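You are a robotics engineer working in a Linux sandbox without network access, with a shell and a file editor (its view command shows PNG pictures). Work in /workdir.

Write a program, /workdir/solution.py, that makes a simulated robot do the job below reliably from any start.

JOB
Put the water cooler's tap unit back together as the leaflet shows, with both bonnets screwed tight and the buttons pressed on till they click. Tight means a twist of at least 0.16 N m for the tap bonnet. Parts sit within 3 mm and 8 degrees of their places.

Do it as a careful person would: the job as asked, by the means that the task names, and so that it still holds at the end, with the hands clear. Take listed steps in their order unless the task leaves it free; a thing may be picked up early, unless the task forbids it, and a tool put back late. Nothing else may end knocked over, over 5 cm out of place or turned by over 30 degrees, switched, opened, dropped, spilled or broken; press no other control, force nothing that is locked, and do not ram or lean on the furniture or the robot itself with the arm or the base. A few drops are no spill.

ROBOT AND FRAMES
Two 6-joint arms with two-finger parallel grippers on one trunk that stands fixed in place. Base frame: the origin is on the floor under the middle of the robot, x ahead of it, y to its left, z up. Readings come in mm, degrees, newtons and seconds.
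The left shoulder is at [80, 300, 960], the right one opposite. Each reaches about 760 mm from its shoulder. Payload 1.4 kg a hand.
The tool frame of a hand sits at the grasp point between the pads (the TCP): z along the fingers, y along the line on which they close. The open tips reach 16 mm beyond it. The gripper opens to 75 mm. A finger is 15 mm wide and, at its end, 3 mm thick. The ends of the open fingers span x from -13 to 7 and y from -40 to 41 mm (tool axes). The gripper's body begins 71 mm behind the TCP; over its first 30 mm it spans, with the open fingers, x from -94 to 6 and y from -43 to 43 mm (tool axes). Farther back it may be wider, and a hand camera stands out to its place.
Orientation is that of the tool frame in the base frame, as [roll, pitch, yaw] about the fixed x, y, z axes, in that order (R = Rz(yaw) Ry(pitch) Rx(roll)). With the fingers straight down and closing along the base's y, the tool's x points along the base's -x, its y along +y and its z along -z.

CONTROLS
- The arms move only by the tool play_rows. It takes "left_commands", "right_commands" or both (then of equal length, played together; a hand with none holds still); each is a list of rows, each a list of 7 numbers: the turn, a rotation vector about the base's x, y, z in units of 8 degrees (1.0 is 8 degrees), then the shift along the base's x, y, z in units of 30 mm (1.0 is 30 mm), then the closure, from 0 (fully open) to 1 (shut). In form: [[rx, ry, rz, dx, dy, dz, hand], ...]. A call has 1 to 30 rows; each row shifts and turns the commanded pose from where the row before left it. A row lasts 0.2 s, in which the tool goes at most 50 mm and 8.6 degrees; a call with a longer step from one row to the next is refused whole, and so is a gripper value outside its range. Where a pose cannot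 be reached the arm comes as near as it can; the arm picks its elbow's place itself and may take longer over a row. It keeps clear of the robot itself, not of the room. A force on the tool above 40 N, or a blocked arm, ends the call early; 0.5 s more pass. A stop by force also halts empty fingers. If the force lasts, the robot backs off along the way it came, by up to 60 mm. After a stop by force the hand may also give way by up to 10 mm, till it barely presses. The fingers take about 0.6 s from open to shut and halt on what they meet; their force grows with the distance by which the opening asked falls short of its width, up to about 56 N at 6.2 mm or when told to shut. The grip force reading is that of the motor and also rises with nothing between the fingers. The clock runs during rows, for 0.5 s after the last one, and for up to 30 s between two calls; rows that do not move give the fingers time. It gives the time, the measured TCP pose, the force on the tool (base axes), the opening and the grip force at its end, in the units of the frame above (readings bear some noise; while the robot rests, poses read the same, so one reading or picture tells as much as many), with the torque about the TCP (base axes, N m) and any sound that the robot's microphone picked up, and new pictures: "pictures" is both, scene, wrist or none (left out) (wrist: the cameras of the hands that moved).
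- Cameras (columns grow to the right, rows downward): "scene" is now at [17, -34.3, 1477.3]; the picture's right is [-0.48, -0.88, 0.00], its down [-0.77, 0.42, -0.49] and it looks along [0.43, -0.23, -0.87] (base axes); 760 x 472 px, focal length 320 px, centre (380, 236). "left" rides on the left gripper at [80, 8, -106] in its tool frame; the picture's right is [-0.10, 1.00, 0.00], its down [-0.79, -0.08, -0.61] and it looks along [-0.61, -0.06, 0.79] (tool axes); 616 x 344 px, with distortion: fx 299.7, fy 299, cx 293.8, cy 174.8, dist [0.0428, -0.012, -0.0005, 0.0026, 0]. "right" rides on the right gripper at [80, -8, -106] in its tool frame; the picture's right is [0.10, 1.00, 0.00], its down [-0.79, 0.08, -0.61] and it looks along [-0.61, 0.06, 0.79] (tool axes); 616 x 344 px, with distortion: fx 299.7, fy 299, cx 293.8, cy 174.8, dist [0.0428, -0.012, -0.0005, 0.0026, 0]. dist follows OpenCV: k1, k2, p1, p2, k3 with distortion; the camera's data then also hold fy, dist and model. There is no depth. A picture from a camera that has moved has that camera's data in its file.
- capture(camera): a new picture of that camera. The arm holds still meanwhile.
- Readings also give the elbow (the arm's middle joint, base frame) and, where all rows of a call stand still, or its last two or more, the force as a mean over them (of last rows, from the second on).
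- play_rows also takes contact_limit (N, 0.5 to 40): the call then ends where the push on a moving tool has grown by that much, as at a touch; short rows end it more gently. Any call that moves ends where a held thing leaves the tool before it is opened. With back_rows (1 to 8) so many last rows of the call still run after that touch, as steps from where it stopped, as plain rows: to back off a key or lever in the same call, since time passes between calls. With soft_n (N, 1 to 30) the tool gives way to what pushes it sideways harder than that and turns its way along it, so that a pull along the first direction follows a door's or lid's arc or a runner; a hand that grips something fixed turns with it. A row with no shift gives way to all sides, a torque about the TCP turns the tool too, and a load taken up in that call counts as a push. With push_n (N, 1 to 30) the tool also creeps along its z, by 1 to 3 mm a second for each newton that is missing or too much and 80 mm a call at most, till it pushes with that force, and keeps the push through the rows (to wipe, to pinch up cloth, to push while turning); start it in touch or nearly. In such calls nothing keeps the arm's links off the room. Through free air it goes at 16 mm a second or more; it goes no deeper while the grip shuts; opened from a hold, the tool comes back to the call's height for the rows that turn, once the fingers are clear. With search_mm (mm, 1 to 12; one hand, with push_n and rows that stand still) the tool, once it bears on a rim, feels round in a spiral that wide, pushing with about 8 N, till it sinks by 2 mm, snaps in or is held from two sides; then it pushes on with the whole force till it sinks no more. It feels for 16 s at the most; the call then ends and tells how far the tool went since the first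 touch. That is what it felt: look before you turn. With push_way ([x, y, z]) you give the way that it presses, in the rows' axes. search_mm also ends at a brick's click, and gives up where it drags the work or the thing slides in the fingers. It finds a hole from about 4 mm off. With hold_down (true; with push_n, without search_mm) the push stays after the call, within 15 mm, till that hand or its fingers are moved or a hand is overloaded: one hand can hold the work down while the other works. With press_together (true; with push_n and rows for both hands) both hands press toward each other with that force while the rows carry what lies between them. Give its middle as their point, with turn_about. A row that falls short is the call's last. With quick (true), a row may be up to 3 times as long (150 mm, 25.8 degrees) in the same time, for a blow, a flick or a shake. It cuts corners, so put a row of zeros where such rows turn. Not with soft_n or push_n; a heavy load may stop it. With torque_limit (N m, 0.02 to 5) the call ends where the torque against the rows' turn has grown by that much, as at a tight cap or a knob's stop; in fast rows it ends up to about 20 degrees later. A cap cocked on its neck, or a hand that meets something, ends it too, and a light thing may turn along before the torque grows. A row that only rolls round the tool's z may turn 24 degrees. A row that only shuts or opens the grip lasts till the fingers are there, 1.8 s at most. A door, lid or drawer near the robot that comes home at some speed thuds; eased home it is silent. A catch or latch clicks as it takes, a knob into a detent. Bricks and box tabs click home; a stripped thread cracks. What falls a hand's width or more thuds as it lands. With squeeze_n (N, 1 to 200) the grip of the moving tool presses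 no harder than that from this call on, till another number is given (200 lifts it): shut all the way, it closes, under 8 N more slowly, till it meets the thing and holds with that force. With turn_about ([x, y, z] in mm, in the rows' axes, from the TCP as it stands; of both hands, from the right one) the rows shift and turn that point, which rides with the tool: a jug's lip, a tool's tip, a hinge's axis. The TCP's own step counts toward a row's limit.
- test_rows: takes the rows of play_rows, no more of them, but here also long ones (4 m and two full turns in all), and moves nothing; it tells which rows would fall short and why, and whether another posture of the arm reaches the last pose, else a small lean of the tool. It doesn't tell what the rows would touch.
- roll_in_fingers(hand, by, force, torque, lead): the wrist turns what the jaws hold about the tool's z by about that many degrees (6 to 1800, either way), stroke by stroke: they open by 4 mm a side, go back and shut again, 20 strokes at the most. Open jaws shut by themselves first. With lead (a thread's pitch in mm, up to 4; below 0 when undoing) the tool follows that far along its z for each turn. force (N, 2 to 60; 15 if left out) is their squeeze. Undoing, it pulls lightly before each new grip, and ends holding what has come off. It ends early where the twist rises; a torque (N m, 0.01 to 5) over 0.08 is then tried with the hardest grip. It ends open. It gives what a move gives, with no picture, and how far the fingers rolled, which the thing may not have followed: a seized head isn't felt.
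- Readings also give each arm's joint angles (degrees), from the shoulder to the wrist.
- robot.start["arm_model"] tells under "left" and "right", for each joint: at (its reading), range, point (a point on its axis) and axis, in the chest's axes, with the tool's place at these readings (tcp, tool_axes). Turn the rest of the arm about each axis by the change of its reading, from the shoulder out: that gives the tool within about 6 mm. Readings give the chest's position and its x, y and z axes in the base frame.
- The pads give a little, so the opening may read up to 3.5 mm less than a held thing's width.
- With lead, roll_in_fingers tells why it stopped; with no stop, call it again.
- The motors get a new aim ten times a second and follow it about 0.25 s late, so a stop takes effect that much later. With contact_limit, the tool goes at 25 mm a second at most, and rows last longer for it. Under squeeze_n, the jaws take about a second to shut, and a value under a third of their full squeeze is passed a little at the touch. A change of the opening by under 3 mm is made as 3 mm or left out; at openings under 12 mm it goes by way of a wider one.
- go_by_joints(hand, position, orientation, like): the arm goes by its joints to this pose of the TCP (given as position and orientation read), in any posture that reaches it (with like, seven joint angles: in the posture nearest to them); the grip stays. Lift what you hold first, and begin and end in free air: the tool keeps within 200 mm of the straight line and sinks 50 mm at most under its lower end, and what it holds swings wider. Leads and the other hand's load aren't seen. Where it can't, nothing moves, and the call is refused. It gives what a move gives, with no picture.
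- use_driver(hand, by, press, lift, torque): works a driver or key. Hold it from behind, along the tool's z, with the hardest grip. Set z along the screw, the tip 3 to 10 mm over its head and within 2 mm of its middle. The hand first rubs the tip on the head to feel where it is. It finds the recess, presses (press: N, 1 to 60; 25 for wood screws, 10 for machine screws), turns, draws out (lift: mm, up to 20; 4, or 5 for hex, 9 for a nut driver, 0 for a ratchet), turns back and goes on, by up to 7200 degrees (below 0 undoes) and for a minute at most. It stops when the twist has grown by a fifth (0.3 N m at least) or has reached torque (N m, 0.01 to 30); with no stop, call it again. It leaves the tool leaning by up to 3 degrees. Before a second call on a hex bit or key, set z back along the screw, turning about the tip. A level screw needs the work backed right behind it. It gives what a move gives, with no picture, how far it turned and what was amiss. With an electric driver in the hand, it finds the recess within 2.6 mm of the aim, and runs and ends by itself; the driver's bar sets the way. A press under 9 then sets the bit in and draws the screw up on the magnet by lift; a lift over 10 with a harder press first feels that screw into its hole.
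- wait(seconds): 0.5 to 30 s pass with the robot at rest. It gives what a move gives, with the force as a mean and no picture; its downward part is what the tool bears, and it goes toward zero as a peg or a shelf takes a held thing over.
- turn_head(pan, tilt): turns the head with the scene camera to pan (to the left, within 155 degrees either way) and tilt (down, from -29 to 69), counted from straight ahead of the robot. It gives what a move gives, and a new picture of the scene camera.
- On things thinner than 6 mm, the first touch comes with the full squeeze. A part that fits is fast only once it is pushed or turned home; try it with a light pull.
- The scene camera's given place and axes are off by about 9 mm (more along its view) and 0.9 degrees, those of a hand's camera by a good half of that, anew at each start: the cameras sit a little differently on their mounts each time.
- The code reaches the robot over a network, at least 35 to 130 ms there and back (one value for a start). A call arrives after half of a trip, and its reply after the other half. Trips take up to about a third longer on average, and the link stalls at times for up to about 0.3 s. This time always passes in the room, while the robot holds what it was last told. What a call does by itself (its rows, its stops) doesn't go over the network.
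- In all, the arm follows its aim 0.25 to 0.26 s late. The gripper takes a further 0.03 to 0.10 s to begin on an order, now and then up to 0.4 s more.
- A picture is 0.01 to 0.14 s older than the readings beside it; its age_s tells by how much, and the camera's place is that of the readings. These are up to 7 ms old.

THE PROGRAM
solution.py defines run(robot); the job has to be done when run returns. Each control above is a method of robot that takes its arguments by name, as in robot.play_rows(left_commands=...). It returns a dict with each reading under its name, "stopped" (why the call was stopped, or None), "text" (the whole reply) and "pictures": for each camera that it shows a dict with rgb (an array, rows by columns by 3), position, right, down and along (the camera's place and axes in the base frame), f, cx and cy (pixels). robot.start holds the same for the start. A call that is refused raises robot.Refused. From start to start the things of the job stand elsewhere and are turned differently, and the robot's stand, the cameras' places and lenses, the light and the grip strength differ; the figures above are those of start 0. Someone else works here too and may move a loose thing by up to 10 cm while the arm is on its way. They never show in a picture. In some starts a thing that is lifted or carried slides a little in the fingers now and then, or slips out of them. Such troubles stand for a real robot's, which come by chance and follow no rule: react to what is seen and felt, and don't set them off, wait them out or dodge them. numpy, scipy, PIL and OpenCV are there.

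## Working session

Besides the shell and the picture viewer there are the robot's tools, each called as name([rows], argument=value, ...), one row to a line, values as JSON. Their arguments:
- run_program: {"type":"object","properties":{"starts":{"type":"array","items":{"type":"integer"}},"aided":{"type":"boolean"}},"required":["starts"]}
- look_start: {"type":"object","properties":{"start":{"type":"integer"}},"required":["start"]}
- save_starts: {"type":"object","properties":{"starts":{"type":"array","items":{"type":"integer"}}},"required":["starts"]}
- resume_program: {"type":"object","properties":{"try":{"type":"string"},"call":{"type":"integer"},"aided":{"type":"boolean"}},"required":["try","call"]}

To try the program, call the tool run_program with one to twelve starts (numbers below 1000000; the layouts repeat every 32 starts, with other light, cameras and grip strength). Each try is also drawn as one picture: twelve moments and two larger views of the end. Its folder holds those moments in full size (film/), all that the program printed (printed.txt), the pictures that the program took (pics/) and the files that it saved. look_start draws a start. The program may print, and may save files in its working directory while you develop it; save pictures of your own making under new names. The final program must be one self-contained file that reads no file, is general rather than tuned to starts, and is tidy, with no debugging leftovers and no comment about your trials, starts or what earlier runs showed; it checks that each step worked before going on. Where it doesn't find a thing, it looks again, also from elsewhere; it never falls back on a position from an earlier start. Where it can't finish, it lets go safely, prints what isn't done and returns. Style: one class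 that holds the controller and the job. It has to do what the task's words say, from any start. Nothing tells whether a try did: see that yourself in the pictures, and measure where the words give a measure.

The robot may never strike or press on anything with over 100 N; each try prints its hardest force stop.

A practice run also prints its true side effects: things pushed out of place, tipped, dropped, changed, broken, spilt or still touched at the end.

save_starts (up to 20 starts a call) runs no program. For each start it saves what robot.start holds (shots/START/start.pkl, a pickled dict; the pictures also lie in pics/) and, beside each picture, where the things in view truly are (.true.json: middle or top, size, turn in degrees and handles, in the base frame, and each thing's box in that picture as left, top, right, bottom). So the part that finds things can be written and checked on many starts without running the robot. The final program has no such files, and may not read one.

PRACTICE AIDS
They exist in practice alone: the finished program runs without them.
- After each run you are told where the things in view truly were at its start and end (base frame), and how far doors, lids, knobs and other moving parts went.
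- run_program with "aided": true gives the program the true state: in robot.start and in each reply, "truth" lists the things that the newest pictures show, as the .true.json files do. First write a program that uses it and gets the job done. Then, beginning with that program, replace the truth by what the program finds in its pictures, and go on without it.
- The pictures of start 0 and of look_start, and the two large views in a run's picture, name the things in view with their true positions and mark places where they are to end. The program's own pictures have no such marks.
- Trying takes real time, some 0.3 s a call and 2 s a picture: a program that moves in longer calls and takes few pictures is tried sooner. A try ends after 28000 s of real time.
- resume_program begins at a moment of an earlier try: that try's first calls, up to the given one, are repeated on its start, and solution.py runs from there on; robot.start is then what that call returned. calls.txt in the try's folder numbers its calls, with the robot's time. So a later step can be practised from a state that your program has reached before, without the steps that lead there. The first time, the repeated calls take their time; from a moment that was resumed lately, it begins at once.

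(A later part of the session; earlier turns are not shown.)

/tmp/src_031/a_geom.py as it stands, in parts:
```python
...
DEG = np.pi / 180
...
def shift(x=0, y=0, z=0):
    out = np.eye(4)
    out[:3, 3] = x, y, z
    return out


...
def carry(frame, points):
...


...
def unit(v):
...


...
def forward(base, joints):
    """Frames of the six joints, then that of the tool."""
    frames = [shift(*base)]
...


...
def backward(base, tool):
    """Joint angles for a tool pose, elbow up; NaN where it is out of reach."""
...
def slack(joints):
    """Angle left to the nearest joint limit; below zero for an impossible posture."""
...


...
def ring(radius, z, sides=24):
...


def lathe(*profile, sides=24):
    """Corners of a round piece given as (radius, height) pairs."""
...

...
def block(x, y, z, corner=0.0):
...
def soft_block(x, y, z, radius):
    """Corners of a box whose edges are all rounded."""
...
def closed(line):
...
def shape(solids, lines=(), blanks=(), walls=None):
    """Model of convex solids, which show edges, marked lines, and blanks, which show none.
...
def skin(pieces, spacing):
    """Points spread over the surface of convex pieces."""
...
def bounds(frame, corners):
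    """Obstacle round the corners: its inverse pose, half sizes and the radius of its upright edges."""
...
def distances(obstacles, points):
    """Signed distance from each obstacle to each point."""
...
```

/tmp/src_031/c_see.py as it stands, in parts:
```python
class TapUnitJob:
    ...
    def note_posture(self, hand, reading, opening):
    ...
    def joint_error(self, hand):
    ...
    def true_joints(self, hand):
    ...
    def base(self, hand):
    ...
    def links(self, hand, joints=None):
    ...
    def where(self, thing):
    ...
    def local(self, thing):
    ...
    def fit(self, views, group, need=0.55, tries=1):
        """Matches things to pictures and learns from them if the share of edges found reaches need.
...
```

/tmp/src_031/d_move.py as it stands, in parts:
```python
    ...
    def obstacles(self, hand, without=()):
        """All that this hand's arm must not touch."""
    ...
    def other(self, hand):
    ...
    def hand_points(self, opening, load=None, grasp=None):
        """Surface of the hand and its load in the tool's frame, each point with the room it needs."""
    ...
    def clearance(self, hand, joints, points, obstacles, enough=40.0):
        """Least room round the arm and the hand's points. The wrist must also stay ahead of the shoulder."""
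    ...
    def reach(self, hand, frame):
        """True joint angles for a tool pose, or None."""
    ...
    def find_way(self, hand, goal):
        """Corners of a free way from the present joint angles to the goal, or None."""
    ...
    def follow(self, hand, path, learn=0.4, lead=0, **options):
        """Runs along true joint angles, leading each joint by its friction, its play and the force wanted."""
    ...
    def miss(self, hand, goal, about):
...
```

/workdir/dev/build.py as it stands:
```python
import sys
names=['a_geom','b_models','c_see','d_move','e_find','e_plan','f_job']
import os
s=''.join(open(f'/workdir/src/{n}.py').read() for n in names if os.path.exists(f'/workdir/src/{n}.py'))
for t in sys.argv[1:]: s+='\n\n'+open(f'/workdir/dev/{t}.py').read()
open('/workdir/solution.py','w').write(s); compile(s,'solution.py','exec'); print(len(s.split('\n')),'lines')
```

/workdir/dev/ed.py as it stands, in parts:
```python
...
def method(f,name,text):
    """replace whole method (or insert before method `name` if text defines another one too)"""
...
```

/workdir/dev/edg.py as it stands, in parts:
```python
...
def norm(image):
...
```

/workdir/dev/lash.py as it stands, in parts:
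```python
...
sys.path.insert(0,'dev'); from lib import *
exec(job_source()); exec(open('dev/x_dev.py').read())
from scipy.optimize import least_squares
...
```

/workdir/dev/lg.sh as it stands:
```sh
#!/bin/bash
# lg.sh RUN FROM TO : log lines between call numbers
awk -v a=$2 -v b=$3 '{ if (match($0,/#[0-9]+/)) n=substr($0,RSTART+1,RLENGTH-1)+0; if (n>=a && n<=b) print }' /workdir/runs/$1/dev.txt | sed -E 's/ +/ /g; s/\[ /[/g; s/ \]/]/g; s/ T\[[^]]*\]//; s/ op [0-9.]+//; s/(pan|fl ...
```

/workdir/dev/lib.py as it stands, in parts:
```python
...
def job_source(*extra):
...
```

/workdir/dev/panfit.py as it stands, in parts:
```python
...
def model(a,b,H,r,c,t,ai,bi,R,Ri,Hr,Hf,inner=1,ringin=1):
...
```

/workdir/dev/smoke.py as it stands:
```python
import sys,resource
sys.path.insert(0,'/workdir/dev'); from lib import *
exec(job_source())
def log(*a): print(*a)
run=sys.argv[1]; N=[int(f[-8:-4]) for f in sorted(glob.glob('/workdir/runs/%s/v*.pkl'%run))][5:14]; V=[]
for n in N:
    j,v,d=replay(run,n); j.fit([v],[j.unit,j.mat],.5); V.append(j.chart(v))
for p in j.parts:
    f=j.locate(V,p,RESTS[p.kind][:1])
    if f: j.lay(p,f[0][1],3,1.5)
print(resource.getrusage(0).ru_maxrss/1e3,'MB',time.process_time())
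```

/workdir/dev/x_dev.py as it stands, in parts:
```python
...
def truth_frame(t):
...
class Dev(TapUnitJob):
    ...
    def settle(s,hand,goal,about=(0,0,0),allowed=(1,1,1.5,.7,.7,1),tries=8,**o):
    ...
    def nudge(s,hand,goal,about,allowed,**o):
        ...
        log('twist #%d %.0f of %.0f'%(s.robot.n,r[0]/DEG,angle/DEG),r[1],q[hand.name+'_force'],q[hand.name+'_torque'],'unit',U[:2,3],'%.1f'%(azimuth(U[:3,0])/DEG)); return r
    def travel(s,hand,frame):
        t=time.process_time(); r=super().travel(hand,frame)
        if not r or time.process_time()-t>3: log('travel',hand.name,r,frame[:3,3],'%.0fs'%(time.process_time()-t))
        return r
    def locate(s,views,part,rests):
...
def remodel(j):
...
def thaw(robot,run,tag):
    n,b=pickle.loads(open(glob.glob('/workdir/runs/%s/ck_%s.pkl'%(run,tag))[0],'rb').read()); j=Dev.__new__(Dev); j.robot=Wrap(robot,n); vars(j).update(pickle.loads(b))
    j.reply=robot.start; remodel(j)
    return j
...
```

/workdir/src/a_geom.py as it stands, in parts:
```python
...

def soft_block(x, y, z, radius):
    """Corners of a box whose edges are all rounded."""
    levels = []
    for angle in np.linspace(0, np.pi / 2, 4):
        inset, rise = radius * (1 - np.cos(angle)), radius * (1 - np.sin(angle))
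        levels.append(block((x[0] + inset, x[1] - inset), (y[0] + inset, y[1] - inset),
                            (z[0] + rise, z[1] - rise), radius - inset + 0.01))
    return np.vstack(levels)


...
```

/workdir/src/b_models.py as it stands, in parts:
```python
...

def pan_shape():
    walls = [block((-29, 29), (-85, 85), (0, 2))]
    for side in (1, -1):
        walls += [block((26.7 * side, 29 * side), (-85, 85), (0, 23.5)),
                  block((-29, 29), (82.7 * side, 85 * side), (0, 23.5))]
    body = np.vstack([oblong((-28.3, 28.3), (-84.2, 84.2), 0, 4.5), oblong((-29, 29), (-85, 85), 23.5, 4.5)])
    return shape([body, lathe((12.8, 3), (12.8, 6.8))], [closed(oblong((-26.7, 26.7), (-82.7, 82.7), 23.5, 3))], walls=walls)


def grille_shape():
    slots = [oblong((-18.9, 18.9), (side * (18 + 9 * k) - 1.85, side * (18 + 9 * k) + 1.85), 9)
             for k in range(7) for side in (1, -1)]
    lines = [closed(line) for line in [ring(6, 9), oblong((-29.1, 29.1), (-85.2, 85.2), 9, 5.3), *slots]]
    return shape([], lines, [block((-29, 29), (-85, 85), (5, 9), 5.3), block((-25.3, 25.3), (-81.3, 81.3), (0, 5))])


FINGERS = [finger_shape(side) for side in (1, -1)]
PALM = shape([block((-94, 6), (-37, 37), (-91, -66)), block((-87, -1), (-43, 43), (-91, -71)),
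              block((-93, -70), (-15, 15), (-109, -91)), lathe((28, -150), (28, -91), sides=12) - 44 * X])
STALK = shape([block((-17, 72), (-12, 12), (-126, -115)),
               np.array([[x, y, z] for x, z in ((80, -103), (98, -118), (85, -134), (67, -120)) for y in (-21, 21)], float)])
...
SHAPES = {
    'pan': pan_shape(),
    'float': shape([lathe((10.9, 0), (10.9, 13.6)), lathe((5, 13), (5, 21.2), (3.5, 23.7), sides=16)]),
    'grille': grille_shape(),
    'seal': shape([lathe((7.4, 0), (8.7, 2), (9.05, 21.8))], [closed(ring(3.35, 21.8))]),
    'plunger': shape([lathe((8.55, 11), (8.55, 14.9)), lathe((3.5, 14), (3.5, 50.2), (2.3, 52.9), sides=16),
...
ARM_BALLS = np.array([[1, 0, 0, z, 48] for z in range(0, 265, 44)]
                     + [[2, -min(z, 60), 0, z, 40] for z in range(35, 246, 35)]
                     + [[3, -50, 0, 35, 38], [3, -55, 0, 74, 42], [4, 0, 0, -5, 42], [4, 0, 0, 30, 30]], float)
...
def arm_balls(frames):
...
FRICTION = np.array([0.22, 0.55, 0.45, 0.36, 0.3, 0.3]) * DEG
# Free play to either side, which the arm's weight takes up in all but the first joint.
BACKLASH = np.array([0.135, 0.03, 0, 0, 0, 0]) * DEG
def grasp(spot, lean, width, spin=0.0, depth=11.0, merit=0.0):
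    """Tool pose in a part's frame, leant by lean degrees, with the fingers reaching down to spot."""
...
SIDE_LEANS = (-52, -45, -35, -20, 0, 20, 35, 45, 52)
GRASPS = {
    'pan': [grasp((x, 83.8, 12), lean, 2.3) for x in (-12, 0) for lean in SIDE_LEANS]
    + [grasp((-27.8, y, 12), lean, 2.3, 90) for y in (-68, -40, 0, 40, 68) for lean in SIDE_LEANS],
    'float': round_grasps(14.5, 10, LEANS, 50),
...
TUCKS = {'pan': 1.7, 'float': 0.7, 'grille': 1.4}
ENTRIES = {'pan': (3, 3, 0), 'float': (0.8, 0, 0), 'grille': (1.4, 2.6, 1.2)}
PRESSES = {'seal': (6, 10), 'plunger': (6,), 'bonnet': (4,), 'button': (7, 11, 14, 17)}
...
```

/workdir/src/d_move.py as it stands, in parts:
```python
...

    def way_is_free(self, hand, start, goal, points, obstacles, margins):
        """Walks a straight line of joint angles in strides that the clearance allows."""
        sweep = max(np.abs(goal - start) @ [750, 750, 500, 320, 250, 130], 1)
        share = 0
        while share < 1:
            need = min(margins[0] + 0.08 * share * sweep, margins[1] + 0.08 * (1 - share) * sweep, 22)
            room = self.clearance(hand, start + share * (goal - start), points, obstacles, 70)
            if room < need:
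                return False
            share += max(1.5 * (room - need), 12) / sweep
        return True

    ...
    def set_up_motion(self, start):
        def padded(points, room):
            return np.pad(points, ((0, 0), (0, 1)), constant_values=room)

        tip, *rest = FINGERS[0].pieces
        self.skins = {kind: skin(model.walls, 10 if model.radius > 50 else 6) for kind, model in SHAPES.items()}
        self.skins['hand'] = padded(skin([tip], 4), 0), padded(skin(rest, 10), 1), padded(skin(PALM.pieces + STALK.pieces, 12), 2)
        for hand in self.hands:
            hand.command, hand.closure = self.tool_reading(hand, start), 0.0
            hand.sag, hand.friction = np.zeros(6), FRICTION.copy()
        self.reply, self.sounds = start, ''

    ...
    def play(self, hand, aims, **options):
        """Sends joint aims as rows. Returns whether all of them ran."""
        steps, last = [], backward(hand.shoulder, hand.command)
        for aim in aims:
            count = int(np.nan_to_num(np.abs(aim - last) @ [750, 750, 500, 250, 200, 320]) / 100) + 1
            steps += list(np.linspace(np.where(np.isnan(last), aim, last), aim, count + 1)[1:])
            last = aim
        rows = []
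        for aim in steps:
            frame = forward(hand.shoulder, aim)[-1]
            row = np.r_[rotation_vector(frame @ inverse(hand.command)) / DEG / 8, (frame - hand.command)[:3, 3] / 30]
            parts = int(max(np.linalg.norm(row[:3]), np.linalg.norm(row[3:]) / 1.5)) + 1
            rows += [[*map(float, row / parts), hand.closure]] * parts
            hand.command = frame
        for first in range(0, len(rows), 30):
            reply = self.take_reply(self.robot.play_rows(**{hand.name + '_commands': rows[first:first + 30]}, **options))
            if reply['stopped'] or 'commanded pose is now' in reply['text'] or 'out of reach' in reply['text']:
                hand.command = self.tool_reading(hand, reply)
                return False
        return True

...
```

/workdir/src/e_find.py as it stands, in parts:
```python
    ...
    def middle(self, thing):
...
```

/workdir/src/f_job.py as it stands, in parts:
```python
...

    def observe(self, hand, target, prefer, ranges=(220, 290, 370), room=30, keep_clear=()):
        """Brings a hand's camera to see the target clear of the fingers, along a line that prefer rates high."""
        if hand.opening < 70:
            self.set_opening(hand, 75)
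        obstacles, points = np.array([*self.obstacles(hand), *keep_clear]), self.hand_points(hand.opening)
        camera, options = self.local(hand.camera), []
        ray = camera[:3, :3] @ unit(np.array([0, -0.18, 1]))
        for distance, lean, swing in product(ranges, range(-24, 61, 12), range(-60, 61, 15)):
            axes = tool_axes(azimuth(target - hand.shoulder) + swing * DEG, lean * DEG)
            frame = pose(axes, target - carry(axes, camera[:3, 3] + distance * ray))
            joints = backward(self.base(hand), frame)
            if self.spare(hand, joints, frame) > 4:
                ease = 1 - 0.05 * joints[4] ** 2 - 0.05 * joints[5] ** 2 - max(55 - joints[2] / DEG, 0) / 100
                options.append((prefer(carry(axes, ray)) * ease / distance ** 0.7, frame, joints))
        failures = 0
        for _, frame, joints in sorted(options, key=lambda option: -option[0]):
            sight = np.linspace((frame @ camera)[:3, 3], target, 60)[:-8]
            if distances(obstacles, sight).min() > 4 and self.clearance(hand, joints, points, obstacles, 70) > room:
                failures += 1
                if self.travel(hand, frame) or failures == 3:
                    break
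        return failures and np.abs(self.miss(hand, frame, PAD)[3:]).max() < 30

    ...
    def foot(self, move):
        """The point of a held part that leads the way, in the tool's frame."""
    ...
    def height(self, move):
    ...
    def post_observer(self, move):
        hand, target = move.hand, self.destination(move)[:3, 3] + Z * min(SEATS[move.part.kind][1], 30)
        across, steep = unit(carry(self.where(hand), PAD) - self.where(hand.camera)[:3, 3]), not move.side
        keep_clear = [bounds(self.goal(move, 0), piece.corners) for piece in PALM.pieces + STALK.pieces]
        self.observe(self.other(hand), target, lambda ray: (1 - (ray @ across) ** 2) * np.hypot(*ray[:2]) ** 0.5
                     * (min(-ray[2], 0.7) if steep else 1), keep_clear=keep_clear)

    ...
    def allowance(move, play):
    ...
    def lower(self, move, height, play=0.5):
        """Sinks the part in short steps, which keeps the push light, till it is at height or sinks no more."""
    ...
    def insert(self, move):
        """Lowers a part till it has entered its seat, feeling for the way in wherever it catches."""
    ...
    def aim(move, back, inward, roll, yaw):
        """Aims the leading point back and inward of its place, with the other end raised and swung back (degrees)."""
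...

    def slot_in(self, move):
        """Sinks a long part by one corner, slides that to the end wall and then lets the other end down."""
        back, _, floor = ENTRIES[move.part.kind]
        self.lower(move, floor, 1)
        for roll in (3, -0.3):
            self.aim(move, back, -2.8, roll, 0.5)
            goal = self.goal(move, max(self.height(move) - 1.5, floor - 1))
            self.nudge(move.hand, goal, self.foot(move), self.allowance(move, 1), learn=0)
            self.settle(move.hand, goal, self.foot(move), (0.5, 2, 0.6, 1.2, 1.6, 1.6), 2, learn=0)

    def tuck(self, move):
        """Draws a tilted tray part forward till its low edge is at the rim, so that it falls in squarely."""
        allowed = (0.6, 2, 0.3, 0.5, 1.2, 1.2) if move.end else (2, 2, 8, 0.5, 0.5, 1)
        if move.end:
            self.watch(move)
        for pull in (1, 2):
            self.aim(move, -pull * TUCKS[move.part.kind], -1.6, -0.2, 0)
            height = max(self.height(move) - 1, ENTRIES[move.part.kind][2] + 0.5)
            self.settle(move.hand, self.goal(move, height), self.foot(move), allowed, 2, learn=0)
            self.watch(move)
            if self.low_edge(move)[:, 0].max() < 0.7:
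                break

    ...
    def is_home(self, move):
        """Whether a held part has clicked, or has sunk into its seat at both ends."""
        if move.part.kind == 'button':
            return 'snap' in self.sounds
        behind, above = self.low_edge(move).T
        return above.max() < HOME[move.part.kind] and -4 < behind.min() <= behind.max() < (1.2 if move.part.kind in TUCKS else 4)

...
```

```bash
cd /workdir && export OMP_NUM_THREADS=1 OPENBLAS_NUM_THREADS=1; cat > dev/panfit2.py <<'E'
import sys
sys.path.insert(0,'/workdir/dev'); from panfit import *
P=dict(a=29,b=85,H=24,r=0.8,c=2.8,t=1,ai=26.7,bi=82.6,R=13.1,Ri=11.7,Hr=6.8,Hf=3)
def nocrease(m):
    m.sharp=m.sharp&(np.linalg.norm(m.corners[m.ends[:,0],:2],axis=1)<20); return m
M={'old':SHAPES['pan'],'new':model(**P),'noinner':model(**P,inner=0),'noinner,noringin':model(**P,inner=0,ringin=0),'sil':nocrease(model(**P,inner=0)),'inner,nocrease':nocrease(model(**P))}
for name,m in M.items():
    E=[];S=[]
    for run,n,j,v,p,st,C in V:
        T=[t for t in j.robot.truth if t['name']=='drip pan']; U=[t for t in j.robot.truth if t['name']=='cooler tap unit']
        if not T: continue
        e=[]
        for k in range(4):
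            j.state=st.copy(); j.doubt=C.copy(); p.model=m; R=j.local(p)[:3,:3]
            j.state[p.states[3:6]]+=R@[0.7*(-1)**(k//2),2.5*(-1)**k,0]; w=R[:,1]*2.5; j.doubt[np.ix_(p.states[3:6],p.states[3:6])]+=np.outer(w,w)
            S.append(j.fit([v],[p],0.3)); v.fits=[]
            c=j.middle(p); u=(j.where(j.unit)-truth_frame(U[0]))[:3,3] if U and np.linalg.norm((c-j.where(j.unit)[:3,3])[:2])<80 else 0
            e.append((c-T[0]['centre']-u)@j.where(p)[:3,:3])
        E.append(e)
    E=np.array(E); sp=np.ptp(E,axis=1)
    print('%-18s'%name,'support %.2f'%np.mean(S),'rms',np.sqrt((E**2).mean((0,1))),'>2:',(abs(E)>2).mean((0,1)),'spread',sp.mean(0),'flips',(sp>1.5).mean(0),flush=True)
E
time python3 dev/panfit2.py
```

```text
78
old                support 0.75 rms [2.148 2.002 1.062] >2: [0.09  0.311 0.067] spread [0.958 1.956 0.47 ] flips [0.244 0.397 0.026]
new                support 0.73 rms [2.085 1.867 1.075] >2: [0.106 0.199 0.054] spread [0.743 1.274 0.499] flips [0.09  0.41  0.038]
noinner            support 0.78 rms [2.253 2.029 1.145] >2: [0.147 0.228 0.061] spread [0.845 1.149 0.595] flips [0.154 0.333 0.103]
noinner,noringin   support 0.80 rms [2.298 2.039 1.178] >2: [0.163 0.253 0.064] spread [1.025 1.267 0.701] flips [0.205 0.41  0.141]
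sil                support 0.80 rms [2.18  1.63  1.403] >2: [0.128 0.189 0.103] spread [0.864 0.769 0.458] flips [0.128 0.192 0.064]
inner,nocrease     support 0.80 rms [2.18  1.63  1.403] >2: [0.128 0.189 0.103] spread [0.864 0.769 0.458] flips [0.128 0.192 0.064]
real	2m10.027s
user	2m8.652s
sys	0m1.145s
```

```bash
cd /workdir && export OMP_NUM_THREADS=1 OPENBLAS_NUM_THREADS=1; python3 - <<'E'
import sys; sys.path.insert(0,'dev'); from ed import *
sub('a_geom','''def soft_block(x, y, z, radius):
    """Corners of a box whose edges are all rounded."""''','''def soft_block(x, y, z, radius, corner=0.0):
    """Corners of a box whose edges are all rounded, the upright ones by at least corner."""''')
sub('a_geom','(z[0] + rise, z[1] - rise), radius - inset + 0.01))','(z[0] + rise, z[1] - rise), max(radius, corner) - inset + 0.01))')
s=open('src/b_models.py').read(); a=s.index('def pan_shape'); b=s.index('def grille_shape')
s=s[:a]+'''def pan_shape():
    walls = [block((-28.3, 28.3), (-84.3, 84.3), (0, 2))]
    for side in (1, -1):
        walls += [block((26.7 * side, 29 * side), (-83.3, 83.3), (0.6, 23.5)),
                  block((-27.3, 27.3), (82.7 * side, 85 * side), (0.6, 23.5))]
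    return shape([soft_block((-29, 29), (-85, 85), (0, 24), 0.9, 2.8), lathe((13.1, 3), (13.1, 6.8))],
                 [closed(ring(11.7, 6.8))], walls=walls)


'''+s[b:]
open('src/b_models.py','w').write(s)
E
python3 - <<'E'
import sys
sys.path.insert(0,'/workdir/dev'); from lib import *
exec(job_source())
F=skin(FINGERS[0].pieces,1.5)+[0,6.15,0]; P=np.vstack([F,F*[1,-1,1],skin(PALM.pieces+STALK.pieces,5)])
O=np.array([bounds(np.eye(4),w.corners) for w in SHAPES['pan'].walls])
L=(-52,-45,-35,-20,0,20,35,45,52); print(L)
for z in (12,14.5):
  for y in (-68,-60,-52,-40,0,40,60,68): print(z,'front',y,np.array([distances(O,carry(grasp((-27.8,y,z),l,2.3,90).hold,P)).min() for l in L]))
  for x in (-12,-6,0,6): print(z,'end',x,np.array([distances(O,carry(grasp((x,83.8,z),l,2.3).hold,P)).min() for l in L]))
E
```

```text
(-52, -45, -35, -20, 0, 20, 35, 45, 52)
12 front -68 [-1.1 -0.9  4.6  5.   5.   5.   3.3  1.5  0. ]
12 front -60 [-1.  -0.9  4.6  5.   5.   5.   5.   5.   5. ]
12 front -52 [-1.1 -0.9  4.6  5.   5.   5.   5.   5.   5. ]
12 front -40 [-1.1 -1.1  3.   5.   5.   5.   5.   5.   5. ]
12 front 0 [-1.1 -1.1 -0.9  5.   5.   5.   5.   5.   5. ]
12 front 40 [-1.1 -1.1 -1.1  5.   5.   5.   5.   5.   5. ]
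12 front 60 [-1.1 -1.1 -1.1 -0.5  5.   5.   5.   5.   2.4]
12 front 68 [-1.1 -1.1 -1.1 -1.1  0.7  5.   5.   5.   0.9]
12 end -12 [-1.1 -1.1 -0.9  5.   5.   5.   3.3  1.5  0. ]
12 end -6 [-1.1 -1.1 -1.1  3.2  5.   5.   5.   5.   3.9]
12 end 0 [-1.1 -1.  -1.   0.5  5.   5.   5.   5.   5. ]
12 end 6 [-1.1 -1.1 -1.1 -0.8  4.6  5.   5.   5.   5. ]
14.5 front -68 [-1.  -0.9  5.   5.   5.   5.   4.7  3.1  1.9]
14.5 front -60 [-1.  -0.9  5.   5.   5.   5.   5.   5.   5. ]
14.5 front -52 [-1.1 -0.9  5.   5.   5.   5.   5.   5.   5. ]
14.5 front -40 [-1.1 -1.1  4.5  5.   5.   5.   5.   5.   5. ]
14.5 front 0 [-1.1 -1.1  1.3  5.   5.   5.   5.   5.   5. ]
14.5 front 40 [-1.1 -1.1 -0.5  5.   5.   5.   5.   5.   5. ]
14.5 front 60 [-1.1 -1.1 -1.1  1.   5.   5.   5.   5.   4.9]
14.5 front 68 [-1.  -1.1 -1.1 -1.   1.8  5.   5.   5.   3.4]
14.5 end -12 [-1.1 -1.1 -0.9  5.   5.   5.   4.7  3.1  1.9]
14.5 end -6 [-1.1 -1.1 -1.1  5.   5.   5.   5.   5.   5. ]
14.5 end 0 [-1.1 -1.  -1.   2.9  5.   5.   5.   5.   5. ]
14.5 end 6 [-1.1 -1.1 -1.1 -0.   5.   5.   5.   5.   5. ]
```

```bash
cd /workdir && export OMP_NUM_THREADS=1 OPENBLAS_NUM_THREADS=1; python3 - <<'E'
import sys; sys.path.insert(0,'dev'); from ed import *
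sub('b_models',"""    'pan': [grasp((x, 83.8, 12), lean, 2.3) for x in (-12, 0) for lean in SIDE_LEANS]
    + [grasp((-27.8, y, 12), lean, 2.3, 90) for y in (-68, -40, 0, 40, 68) for lean in SIDE_LEANS],""",
"""    'pan': [grasp((x, 83.8, 12), lean, 2.3) for x, leans in ((-12, SIDE_LEANS[3:6]), (-4, SIDE_LEANS[4:])) for lean in leans]
    + [grasp((-27.8, y, 12), lean, 2.3, 90) for y in (-61, -40, 0, 40) for lean in SIDE_LEANS[2 + (y > -50):]]
    + [grasp((-27.8, 63, 12), lean, 2.3, 90) for lean in SIDE_LEANS[4:8]],""")
sub('f_job',"def observe(self, hand, target, prefer, ranges=(220, 290, 370), room=30, keep_clear=()):","def observe(self, hand, target, prefer, ranges=(220, 290, 370), room=30, keep_clear=(), below=0.18):")
sub('f_job',"unit(np.array([0, -0.18, 1]))","unit(np.array([0, -below, 1]))")
sub('f_job',"(min(-ray[2], 0.7) if steep else 1), keep_clear=keep_clear)","(min(-ray[2], 0.7) if steep else 1), keep_clear=keep_clear, below=0.32 if move.end else 0.18)")
E
cat > dev/stuck.py <<'E'
import sys
sys.path.insert(0,'/workdir/dev'); from lib import *
exec(job_source())
def log(*a): pass
class R: start={}; Refused=Exception
j=thaw(R,sys.argv[1],sys.argv[2]); h=j.hands[int(sys.argv[3])]
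O=j.obstacles(h); P=j.hand_points(h.opening,h.held); q=j.true_joints(h)
print(q/DEG,j.clearance(h,q,P,O),j.where(h),j.where(j.unit)[:3,3],j.true_joints(j.other(h))/DEG)
F=j.links(h,q); D=distances(O,arm_balls(F)[3:])-ARM_BALLS[3:,4]; print('arm',D.min(0),D.argmin(0))
D=distances(O,carry(F[-1],P[:,:3]))-P[:,3]; k=np.argsort(D.min(1))[:6]; print(k,D.min(1)[k],[P[D[i].argmin(),:3] for i in k],[-O[i,:12].reshape(3,4)[:,3]@O[i,:12].reshape(3,4)[:,:3] for i in k])
g=np.array([40*h.side,3,88,72,0,0])*DEG+j.joint_error(h); t=time.process_time(); print(j.find_way(h,g),time.process_time()-t)
E
python3 dev/stuck.py 032_start71 grille0 1
```

```text
[ 62.   26.1 123.8   1.9  55.2  58.5] 16.173877614901187 [[ -0.5   0.2   0.9 349.9]
 [  0.1   1.   -0.1 -16.8]
 [ -0.9   0.   -0.5 827.1]
 [  0.    0.    0.    1. ]] [392.5 -21.4 740. ] [-30.8  22.   80.2  70.9   9.8  57.5]
arm [146.1 132.  118.9 107.2  94.   87.8  88.9  92.3  97.8 105.3  94.3  54.4  45.6  60.5  78.8] [ 1  1  1  1  1  1  1  1  1  1 52 52 51  2  2]
[ 2  5 34  7  6 28] [16.2 28.  38.3 41.8 43.3 44.1] [array([  85.,  -21., -134.]), array([-86.4,  30.6, -49.8]), array([ 6.3, -8.8, 15.9]), array([-86.4, -30.6, -49.8]), array([-70. ,  22.6, -43.1]), array([ 6.3,  8.8, 15.9])] [array([-14.,   0., 831.]), array([391. ,  30.7, 905. ]), array([364.1, -21.8, 764. ]), array([394.1, -73.5, 905. ]), array([391. ,  30.7, 882.5]), array([391.2, -20.6, 773.1])]
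None 5.501745808000001
```

```bash
cd /workdir && export OMP_NUM_THREADS=1 OPENBLAS_NUM_THREADS=1; python3 - <<'E'
import sys; sys.path.insert(0,'dev'); from ed import *
method('d_move','way_is_free','''
    def way_is_free(self, hand, start, goal, points, obstacles, margins, wanted):
        """Walks a straight line of joint angles in strides that the clearance allows.

        The room needed grows from the margins at the two ends to what is wanted.
        """
        sweep = max(np.abs(goal - start) @ [750, 750, 500, 320, 250, 130], 1)
        share = 0
        while share < 1:
            need = min(min(margins + 0.004 * wanted * sweep * np.array([share, 1 - share])), wanted)
            room = self.clearance(hand, start + share * (goal - start), points, obstacles, 70)
            if room < need:
                return False
            share += max(1.5 * (room - need), 12) / sweep
        return True
''')
method('d_move','find_way','''
    def find_way(self, hand, goal, wanted):
        """Corners of a way from the present joint angles to the goal that leaves the room wanted, or None."""
        start, obstacles = self.true_joints(hand), self.obstacles(hand)
        points, random = self.hand_points(hand.opening, hand.held), self.random
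        ends = [self.clearance(hand, joints, points, obstacles) - 3 for joints in (start, goal)]
        if self.way_is_free(hand, start, goal, points, obstacles, ends, wanted):
            return [goal]
        trees = [[([start], ends[0])], [([goal], ends[1])]]
        for attempt in range(900):
            mine, theirs = trees[attempt % 2], trees[1 - attempt % 2]
            path, margin = mine[random.integers(len(mine)) if attempt > 24 else 0]
            if attempt % 6 > 3:
                via = path[-1] + random.uniform(0, 0.7) * (theirs[0][0][0] - path[-1])
                via += random.normal([0, -14, -8, 0, 0, 0], [12, 14, 14, 20, 12, 15]) * DEG * random.uniform(0.3, 1.6)
            else:
                step = random.normal([-50, 0, 55], [45, 35, 55]) if attempt % 6 < 2 else random.normal([-10, 0, 15], [20, 70, 25])
                via = backward(self.base(hand), shift(*step * random.uniform(0.5, 1.6)) @ self.links(hand, path[-1])[-1])
            if (slack(via - self.joint_error(hand)) < DEG or self.clearance(hand, via, points, obstacles) < wanted + 3
                    or not self.way_is_free(hand, path[-1], via, points, obstacles, (margin, wanted), wanted)):
                continue
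            mine.append((path + [via], wanted))
            for rest, last in sorted(theirs, key=lambda node: len(node[0]) + np.linalg.norm(node[0][-1] - via))[:4]:
                if self.way_is_free(hand, via, rest[-1], points, obstacles, (wanted, last), wanted):
                    way = path + [via] + rest[::-1]
                    return (way[::-1] if attempt % 2 else way)[1:]
        return None
''')
method('d_move','travel','''
    def travel(self, hand, frame, rooms=ROOMS):
        """Goes to a tool pose by a free way. Returns whether it got there."""
        goal = self.reach(hand, frame)
        return goal is not None and self.go(hand, goal, rooms)
''')
method('d_move','go','''
    def go(self, hand, joints, rooms=ROOMS):
        """Takes the widest way that it finds, and a narrow one more slowly."""
        for room in rooms:
            way = self.find_way(hand, joints, room)
            if way:
                break
        else:
            return False
        path, last = [], self.true_joints(hand)
        for corner in way:
            count = int(np.abs(corner - last) @ ARM_SWEEP / (room * (2 if hand.held else 3.2))) + 2
            shares = np.linspace(0, 1, count + 1)[1:, None]
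            path += list(last + (0.3 * (1 - np.cos(np.pi * shares)) + 0.4 * shares) * (corner - last))
            last = corner
        return self.follow(hand, path, learn=0.6)
''')
sub('d_move','np.abs(aim - last) @ [750, 750, 500, 250, 200, 320]','np.abs(aim - last) @ ARM_SWEEP')
sub('d_move',"self.reply, self.sounds = start, ''","self.reply, self.sounds, self.random = start, '', np.random.default_rng(1)")
sub('b_models',"# Free play to either side","# How far each joint moves the hand per radian, and the room that a way should leave, or else may.\nARM_SWEEP = np.array([750, 750, 500, 250, 200, 320])\nROOMS = (22, 11, 5)\n# Free play to either side")
sub('f_job',"if self.travel(hand, frame) or failures == 3:","if self.travel(hand, frame, ROOMS[:2]) or failures == 3:")
sub('dev/x_dev',"""    def travel(s,hand,frame):
        t=time.process_time(); r=super().travel(hand,frame)
        if not r or time.process_time()-t>3: log('travel',hand.name,r,frame[:3,3],'%.0fs'%(time.process_time()-t))
        return r""","""    def find_way(s,hand,goal,wanted):
        t=time.process_time(); r=super().find_way(hand,goal,wanted)
        if not r or wanted<20 or time.process_time()-t>3: log('travel',hand.name,wanted,len(r) if r else 'NONE',s.links(hand,goal)[-1,:3,3],'%.0fs'%(time.process_time()-t))
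        return r""")
sub('dev/x_dev',"    j.reply=robot.start; remodel(j)","    j.reply=robot.start; remodel(j); j.random=np.random.default_rng(1)")
sub('dev/stuck',"print(j.find_way(h,g),time.process_time()-t)","\nfor w in (22,22,22,11,11,11,5): t=time.process_time(); r=j.find_way(h,g,w); print(w,r and [j.links(h,q)[-1,:3,3] for q in r],time.process_time()-t)")
sub('dev/stuck',"O=j.obstacles(h);","o=j.other(h); j.note_posture(o,forward(o.shoulder,np.array([40*o.side,3,88,72,0,0])*DEG)[-1],75)\nO=j.obstacles(h);")
E
python3 dev/stuck.py 032_start71 grille0 1 | tail -7
```

```text
22 [array([ 392.7,  -47.5, 1013. ]), array([ 519.2, -349.5, 1103.9]), array([ 298.5, -493.4, 1031.7])] 3.357753089
22 [array([367.8, -24.4, 853.2]), array([ 299.3, -100.7, 1069. ]), array([ 484.9, -154.1, 1060.5]), array([ 298.5, -493.4, 1031.7])] 1.49915984
22 [array([363. , -21.4, 848.2]), array([342.6, -23.6, 918.6]), array([330.7, -50.5, 924.6]), array([ 246.9, -285.6,  974.7]), array([ 298.5, -493.4, 1031.7])] 0.5411871899999996
11 [array([348.5,  -0.1, 896.9]), array([ 477.6, -357.6, 1168.7]), array([ 420. , -420.1, 1044.7]), array([ 298.5, -493.4, 1031.7])] 0.7597720700000004
11 [array([ 326.5,  -54.3, 1025.8]), array([ 403.4,   76.6, 1171.6]), array([ 298.5, -493.4, 1031.7])] 0.12347960000000047
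11 [array([352.7, -95.3, 902. ]), array([ 298.5, -493.4, 1031.7])] 0.20699548999999973
5 [array([345.3, 110.4, 853. ]), array([ 528.8, -182.9, 1288.8]), array([ 298.5, -493.4, 1031.7])] 0.317969669
```

```bash
cd /workdir && grep -n -E "CHECKPOINT|PLAN" runs/032_start69/dev.txt | cut -c1-150; n=$(grep -E "CHECKPOINT float0" runs/032_start69/dev.txt | awk '{print $4}'); dev/lg.sh 032_start69 $((n+15)) $((n+110)) 170
```

```text
1: CHECKPOINT pan0 call 0 t 0.0 cpu 1
19: PLAN pan 0 right grasp 25 lean 45 rating 17.6 to [-1.4  0.  20.9] [-0.3  0.   1. ] 1s
70: CHECKPOINT float0 call 124 t 201.2 cpu 29
71: PLAN float 0 left grasp 6 lean 48 rating 17.6 to [-0.3 -0.  18.7] [-0.2 -0.   1. ] 1s
133: PLAN float 0 right grasp 4 lean 35 rating 15.6 to [-0.5  0.  19.4] [-0.3  0.   1. ] 2s
156: CHECKPOINT grille0 call 294 t 428.5 cpu 56
157: PLAN grille 0 right grasp 28 lean -45 rating 11.2 to [-0.8 -0.  37.1] [-0.2  0.   1. ] 1s
 #141 L un90 fl82 @left [8.9 -147.9 42.2] ax[1.1 -0.1] y-39.4 d[-0.6 -1. 1.] t0
 > mate #141
 #144 L un70 un84 fl86 @left [-1.5 1.2 42.9] ax[-12.8 0.3] y-21.8 d[-0.6 -0.9 -0.5] t14
 #149 L un87 pa46 fl89 R un63 un80 pa64 fl81 @left [1.8 -2.4 29.8] ax[-13.5 0.1] y-19.6 d[0.5 -0.4 -0.7] t14
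 settle 3 [-0.1 -0.6 -1.4 0.3 -0.4 -0.7] 
 #154 L un71 un85 pa91 fl84 R un70 un83 pa56 fl97 @left [-1. 0. 26.] ax[-12.7 -0.6] y-19.2 d[-0.1 -0.1 -0.5] t13
 settle 2 [-0. -0.2 -1.6 0.3 -0.2 -1.] 
 nudge #157 [0.4 -0.1 -1.8 -0.7 0.8 -1.2] h 3.7 F[-0.4 0.5 0.3]
 nudge #158 [0.2 -0.1 -1.7 -0.1 -0.2 -0.1] h -0.7 F[-0.4 0.5 0.6]
 > tuck #159
 settle 2 [0.3 -0.7 -1.8 -0.2 -0.1 -1.3] FAIL
 #163 L un78 pa97 fl46 fl99 R un85 pa57 fl69 fl86 @left [-2.7 -0.9 20.5] ax[-8.1 -3.3] y-19.1 d[0.1 -1.6 0.2] t13
 NOTHOME float behind [-0.8 -0.6] above [2.8 2.6] @unit [-1.7 -0.6 12.1] ax[0. 0.] y-0.2 d[-0.2 -0.6 -0.1] t0
 #166 L un88 pa52 fl51 fl89 R un83 pa57 fl60 fl48 @left [-1.7 -3.2 28.8] ax[-12.6 -0.1] y-19.1 d[0.2 -2.3 -0.6] t13
 settle 3 [0.5 -0.5 -2.8 0.3 -0.3 0.9] 
 #171 L un88 pa89 fl70 fl72 R un83 pa61 fl52 fl55 @left [-1. -0.8 24.7] ax[-12.4 -0.1] y-17.6 d[-0.1 -1.8 -0.7] t13
 #173 L un91 pa90 fl75 fl73 R un82 pa60 fl55 fl50 @left [-1. -0.8 24.8] ax[-12.3 -0.1] y-17.5 d[-0.1 -1.8 -0.7] t13
 nudge #174 [0.9 -0.4 -3. -0.6 0.6 -1.4] h 3.0 F[-0.3 0.7 0.3]
 nudge #175 [0.7 -0.6 -3. -0. -0.1 -0.6] h -0.4 F[-0.1 0.8 0.4]
 > tuck #176
 settle 2 [-0.1 -0.9 -1.9 -0.7 0.2 -1.3] FAIL
 #180 L un83 pa97 fl62 fl99 R un81 pa55 fl60 fl90 @left [-2.4 -0.1 20.8] ax[-7.7 -3.7] y-17.8 d[0.5 -0.9 -0.5] t12
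 NOTHOME float behind [-0.4 -0.1] above [3.2 3.] @unit [-1.9 -0.7 12.1] ax[0. 0.] y-0.2 d[-0.4 -0.7 -0.1] t0
 #183 L un90 pa60 fl67 fl89 R un79 pa60 fl69 fl67 @left [-1.5 -2.4 28.9] ax[-12.4 0.] y-17.1 d[-0.5 -1.4 -0.6] t13
 settle 3 [-0.2 -0.2 -2.8 0. -0.1 0.6] 
 #188 L un88 pa97 fl74 fl72 R un80 pa59 fl69 fl80 @left [-0.9 -1. 24.5] ax[-12.6 -0.8] y-17.4 d[0. -1.2 0.1] t13
 settle 1 [-1.2 -0. -2.1 0.1 0.2 0.6] 
 nudge #190 [-1. 0.1 -2.1 -0.3 0.4 -0.4] h 1.3 F[0.2 0.7 0.3]
 nudge #191 [-1.2 -0. -2.2 0. -0.5 0.5] h -1.5 F[-1.2 0.8 2.2]
 > tuck #192
 settle 2 [-0.3 -0.7 -2.8 -0.2 0.3 -0.8] 
 #196 L un88 pa97 fl46 fl99 R un80 pa52 fl86 fl87 @left [-2.5 -0.2 20.7] ax[-7.5 -4.] y-16.6 d[0.5 -1. -0.5] t13
 NOTHOME float behind [-0.5 -0.2] above [3.1 2.9] @unit [-1.9 -0.7 12.1] ax[0. 0.] y-0.3 d[-0.4 -0.7 -0.2] t0
 #199 L un88 pa51 fl58 fl84 R un78 pa58 fl77 fl55 @left [-2.5 0.7 25.5] ax[-10.3 -3.8] y-16.6 d[-0.1 -1.1 -0.9] t12
 settle 8 [-0.2 -3.1 -6.9 0.3 -0. -0.4] FAIL
 #209 L un87 pa51 fl55 fl82 R un77 pa56 fl86 fl70 @left [-0.8 -1.5 26.7] ax[-10.4 -1.5] y-13.9 d[0.5 -0.8 -0.7] t12
 settle 8 [-1. -2.4 -5.8 -0.1 0.5 -0.9] FAIL
 #219 L un87 pa60 fl59 fl82 R un73 un79 pa54 fl79 fl80 @left [-1. -2.6 26.2] ax[-12.2 0.3] y-14.0 d[-0.1 -1.5 0.7] t12
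 settle 2 [0.2 -0.4 -5.6 -0.4 -0.3 -0.5] 
 #223 L un89 pa59 fl80 R un72 un78 pa55 fl69 @left [-0.9 -0.5 25.1] ax[-12.4 -1.] y-14.8 d[0. -1.7 -0.3] t13
 settle 2 [-0.7 -0.3 -4.9 0. -0.4 0.1] 
 nudge #226 [-0.4 -0.3 -5. 0. -0. 1.] h 0.4 F[-0.9 0.4 0.5]
 > tuck #227
 settle 2 [-1.1 -0.2 -4.1 -1. 0.2 -0.2] FAIL
 #231 L un89 pa97 fl54 R un74 un81 pa55 fl93 @left [-1.2 -0.9 20.1] ax[-12.6 -2.1] y-16.6 d[-0.3 -1.3 -0.4] t13
 settle 2 [0.1 -1.1 -5.6 -1. 0.2 -0.1] FAIL
```

```bash
cd /workdir && export OMP_NUM_THREADS=1 OPENBLAS_NUM_THREADS=1; python3 - <<'E'
import sys; sys.path.insert(0,'dev'); from ed import *
method('f_job','slot_in','''
    def slot_in(self, move):
        """Sinks a long part by one corner, slides that to the end wall and then lets the other end down.

        Once the wall is felt, the aim stays just behind it, since a harder push makes the corner climb.
        """
        (back, _, floor), hand, foot, inward = ENTRIES[move.part.kind], move.hand, self.foot(move), -2.5
        self.lower(move, floor, 1)
        for roll in (3, 2, -0.3):
            self.aim(move, back, inward, roll, 0.5)
            goal = self.goal(move, max(self.height(move) - 3, floor - 1))
            self.nudge(hand, goal, foot, self.allowance(move, 1), learn=0)
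            self.settle(hand, goal, foot, (0.5, 2, 0.6, 1.2, 1.6, 1.6), 1, learn=0)
            inward += max(move.end * self.miss(hand, goal, foot)[4] - 1, 0)
''')
sub('f_job',"self.aim(move, -pull * TUCKS[move.part.kind], -1.6, -0.2, 0)","self.aim(move, -pull * TUCKS[move.part.kind], -0.4, -0.2, 0)")
sub('f_job',"(1.2 if move.part.kind in TUCKS else 4)","(1.5 if move.part.kind in TUCKS else 4)")
sub('b_models',"ENTRIES = {'pan': (3, 3, 0), 'float': (0.8, 0, 0),","ENTRIES = {'pan': (3, 3, 0), 'float': (0.8, 0, -1.7),")
E
python3 dev/smoke.py 031_start71 2>&1 | tail -16 | cut -c1-150; time python3 dev/trays.py 0,1,2,3,4,5,6,7,8,9,10,11,12,13,14,15,16,17,18,19,20,21,22,23,24,25,26,27,28,29,30,31 100 | sed -E 's/ q3 [0-9-]+ q5 [0-9-]+//g; s/ z\[[^]]*\]//g' | cut -c1-170
```

```text
locate 9 blue button [(2.9, [314.0, 239.0, 748.0]), (0.5, [471.0, 341.0, 748.0])]
locate 9 seal [(2.5, [282.0, 137.0, 751.0]), (2.2, [258.0, -328.0, 751.0])]
locate 9 seal [(2.2, [258.0, -328.0, 751.0]), (0.8, [306.0, -383.0, 751.0])]
locate 9 float [(2.1, [305.0, -386.0, 752.0])]
locate 9 grille [(2.3, [235.0, -126.0, 754.0]), (0.7, [238.0, -184.0, 754.0])]
locate 9 pan [(2.2, [208.0, 63.0, 752.0]), (0.7, [177.0, -144.0, 752.0])]
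locate 9 bonnet [(2.8, [390.0, 301.0, 757.0]), (1.7, [527.0, -268.0, 757.0])]
locate 9 bonnet [(1.7, [527.0, -268.0, 757.0]), (0.9, [183.0, -135.0, 757.0])]
locate 9 plunger [(2.7, [284.0, 65.0, 766.0]), (2.6, [472.0, -153.0, 766.0])]
locate 9 plunger [(2.6, [472.0, -153.0, 766.0]), (1.6, [420.0, -279.0, 766.0])]
locate 9 grey button [(2.5, [424.0, -279.0, 748.0]), (0.8, [449.0, 371.0, 748.0])]
locate 9 spring [(2.8, [381.0, -350.0, 749.0]), (2.0, [308.0, 2.0, 749.0])]
locate 9 spring [(2.0, [308.0, 2.0, 749.0])]
340.44 MB 9.608858187
0 [594, -120] pa l r19 at[-8, 84] t10 body 8.3 | fl r r18 at[-5, 0] t13 body 8.4 | gr r r17 at[-4, -73] t18 body 14.4 |
1 [494, 80] pa r r18 at[-34, -61] t18 body 14.9 | fl l r16 at[-7, 0] t17 body 9.1 | grD l r17 at[-4, 73] t18 body 14.4 |
2 [592, -20] pa l r19 at[-8, 84] t10 body 8.3 | fl r r17 at[-5, 0] t13 body 8.4 | gr r r15 at[-4, -73] t18 body 14.4 |
3 [594, -20] pa l r19 at[-8, 84] t10 body 8.3 | fl r r17 at[-5, 0] t13 body 8.4 | gr r r16 at[-4, -73] t18 body 14.4 |
4 [594, -20] pa l r19 at[-8, 84] t10 body 8.3 | fl r r17 at[-5, 0] t13 body 8.4 | gr r r15 at[-4, -73] t18 body 14.4 |
5 [394, -20] pa r r18 at[-34, -61] t18 body 14.9 | fl l r18 at[-5, 0] t13 body 8.3 | gr r r14 at[-3, -73] t14 body 11.0 |
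6 [494, 80] pa r r18 at[-34, -61] t18 body 14.9 | fl l r16 at[-7, 0] t17 body 8.2 | grD l r17 at[-4, 73] t18 body 14.4 |
7 [394, -20] paD r r18 at[-33, -61] t14 body 13.3 | fl r r16 at[-5, 0] t13 body 8.4 | gr r r14 at[-4, -73] t18 body 13.6 |
8 [494, -20] pa r r18 at[-34, 63] t18 body 13.9 | fl r r17 at[-5, 0] t13 body 8.4 | gr r r16 at[-4, -73] t18 body 13.6 |
9 [494, -70] pa r r18 at[-34, 63] t18 body 13.9 | fl l r18 at[-5, 0] t13 body 8.3 | gr r r17 at[-4, -73] t18 body 14.4 |
10 [394, -20] pa r r18 at[-33, 63] t18 body 16.2 | fl l r18 at[-5, 0] t13 body 8.3 | grL r r16 at[-4, -73] t18 body 14.4 |
11 [494, -70] pa r r18 at[-34, -40] t18 body 13.7 | fl r r16 at[-7, 0] t17 body 8.0 | gr r r17 at[-4, -73] t18 body 14.4 |
12 [444, -20] pa r r19 at[-34, 63] t18 body 13.9 | fl l r18 at[-5, 0] t13 body 8.3 | gr r r15 at[-4, -73] t18 body 13.6 |
13 [394, 30] paD r r18 at[-34, 40] t18 body 16.0 | fl l r16 at[-7, 0] t17 body 8.0 | grD l r15 at[-6, -55] t23 body 10.2 |
14 [544, -20] pa l r18 at[-8, 84] t10 body 8.3 | fl l r18 at[-5, 0] t13 body 8.3 | gr r r15 at[-4, -73] t18 body 13.6 |
15 [544, 30] pa r r18 at[-8, 84] t10 body 8.3 | fl r r17 at[-5, 0] t13 body 8.4 | gr r r13 at[-4, -73] t18 body 14.4 |
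16 [544, -20] pa r r18 at[-34, 63] t18 body 13.9 | fl r r17 at[-5, 0] t13 body 8.4 | gr r r16 at[-4, -73] t18 body 13.6 |
17 [394, -20] paD r r20 at[-32, 40] t14 body 15.7 | fl l r18 at[-5, 0] t13 body 8.3 | gr r r14 at[-4, -73] t18 body 13.6 |
18 [544, -120] pa r r18 at[-8, 84] t10 body 8.3 | fl r r18 at[-5, 0] t13 body 8.4 | gr r r17 at[-4, -73] t18 body 14.4 |
19 [394, -20] pa r r18 at[-33, 63] t18 body 16.2 | fl l r18 at[-5, 0] t13 body 8.3 | gr r r13 at[-4, -73] t18 body 13.6 |
20 [444, 80] pa r r19 at[-34, 40] t18 body 16.0 | fl r r16 at[-5, 0] t13 body 8.4 | grD l r17 at[-4, 73] t18 body 14.4 |
21 [544, -120] pa l r18 at[-8, 84] t10 body 8.3 | fl r r18 at[-5, 0] t13 body 8.4 | gr r r17 at[-4, -73] t18 body 14.4 |
22 [394, -20] pa r r19 at[-34, 63] t18 body 13.9 | flD l r16 at[-7, 0] t17 body 9.1 | gr r r14 at[-4, -73] t18 body 13.6 |
23 [494, -20] pa r r19 at[-34, 63] t18 body 13.9 | fl r r17 at[-5, 0] t13 body 8.4 | gr r r16 at[-4, -73] t18 body 14.4 |
24 [494, 30] pa r r18 at[-34, -40] t18 body 13.7 | fl l r18 at[-5, 0] t13 body 8.3 | gr r r13 at[-4, -73] t18 body 14.4 |
25 [544, 30] pa l r18 at[-8, 84] t10 body 8.3 | fl l r18 at[-5, 0] t13 body 8.3 | gr r r11 at[-4, -55] t18 body 10.1 |
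26 [394, -20] paD r r18 at[-33, 63] t18 body 16.2 | fl l r18 at[-5, 0] t13 body 8.3 | gr r r15 at[-3, -73] t14 body 11.0 |
27 [444, 30] pa r r19 at[-33, -61] t14 body 13.3 | fl r r17 at[-5, 0] t13 body 8.4 | gr r r13 at[-4, -73] t18 body 13.6 |
28 [394, 30] pa r r18 at[-34, 0] t18 body 15.2 | fl l r18 at[-5, 0] t13 body 8.3 | gr r r7 at[-6, -73] t23 body 8.3 |
29 [494, 80] pa r r18 at[-34, 40] t18 body 16.0 | fl r r17 at[-5, 0] t13 body 8.4 | grD l r17 at[-4, 73] t18 body 14.4 |
30 [544, 30] pa r r18 at[-34, -40] t18 body 13.7 | fl l r18 at[-5, 0] t13 body 8.3 | gr r r13 at[-4, -73] t18 body 14.4 |
31 [544, -120] pa r r18 at[-8, 84] t10 body 8.3 | fl r r17 at[-5, 0] t13 body 8.4 | gr r r17 at[-4, -73] t18 body 14.4 |
real	1m48.414s
user	1m48.094s
sys	0m0.083s
```

```bash
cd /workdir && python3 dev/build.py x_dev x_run
```

```text
2229 lines
```

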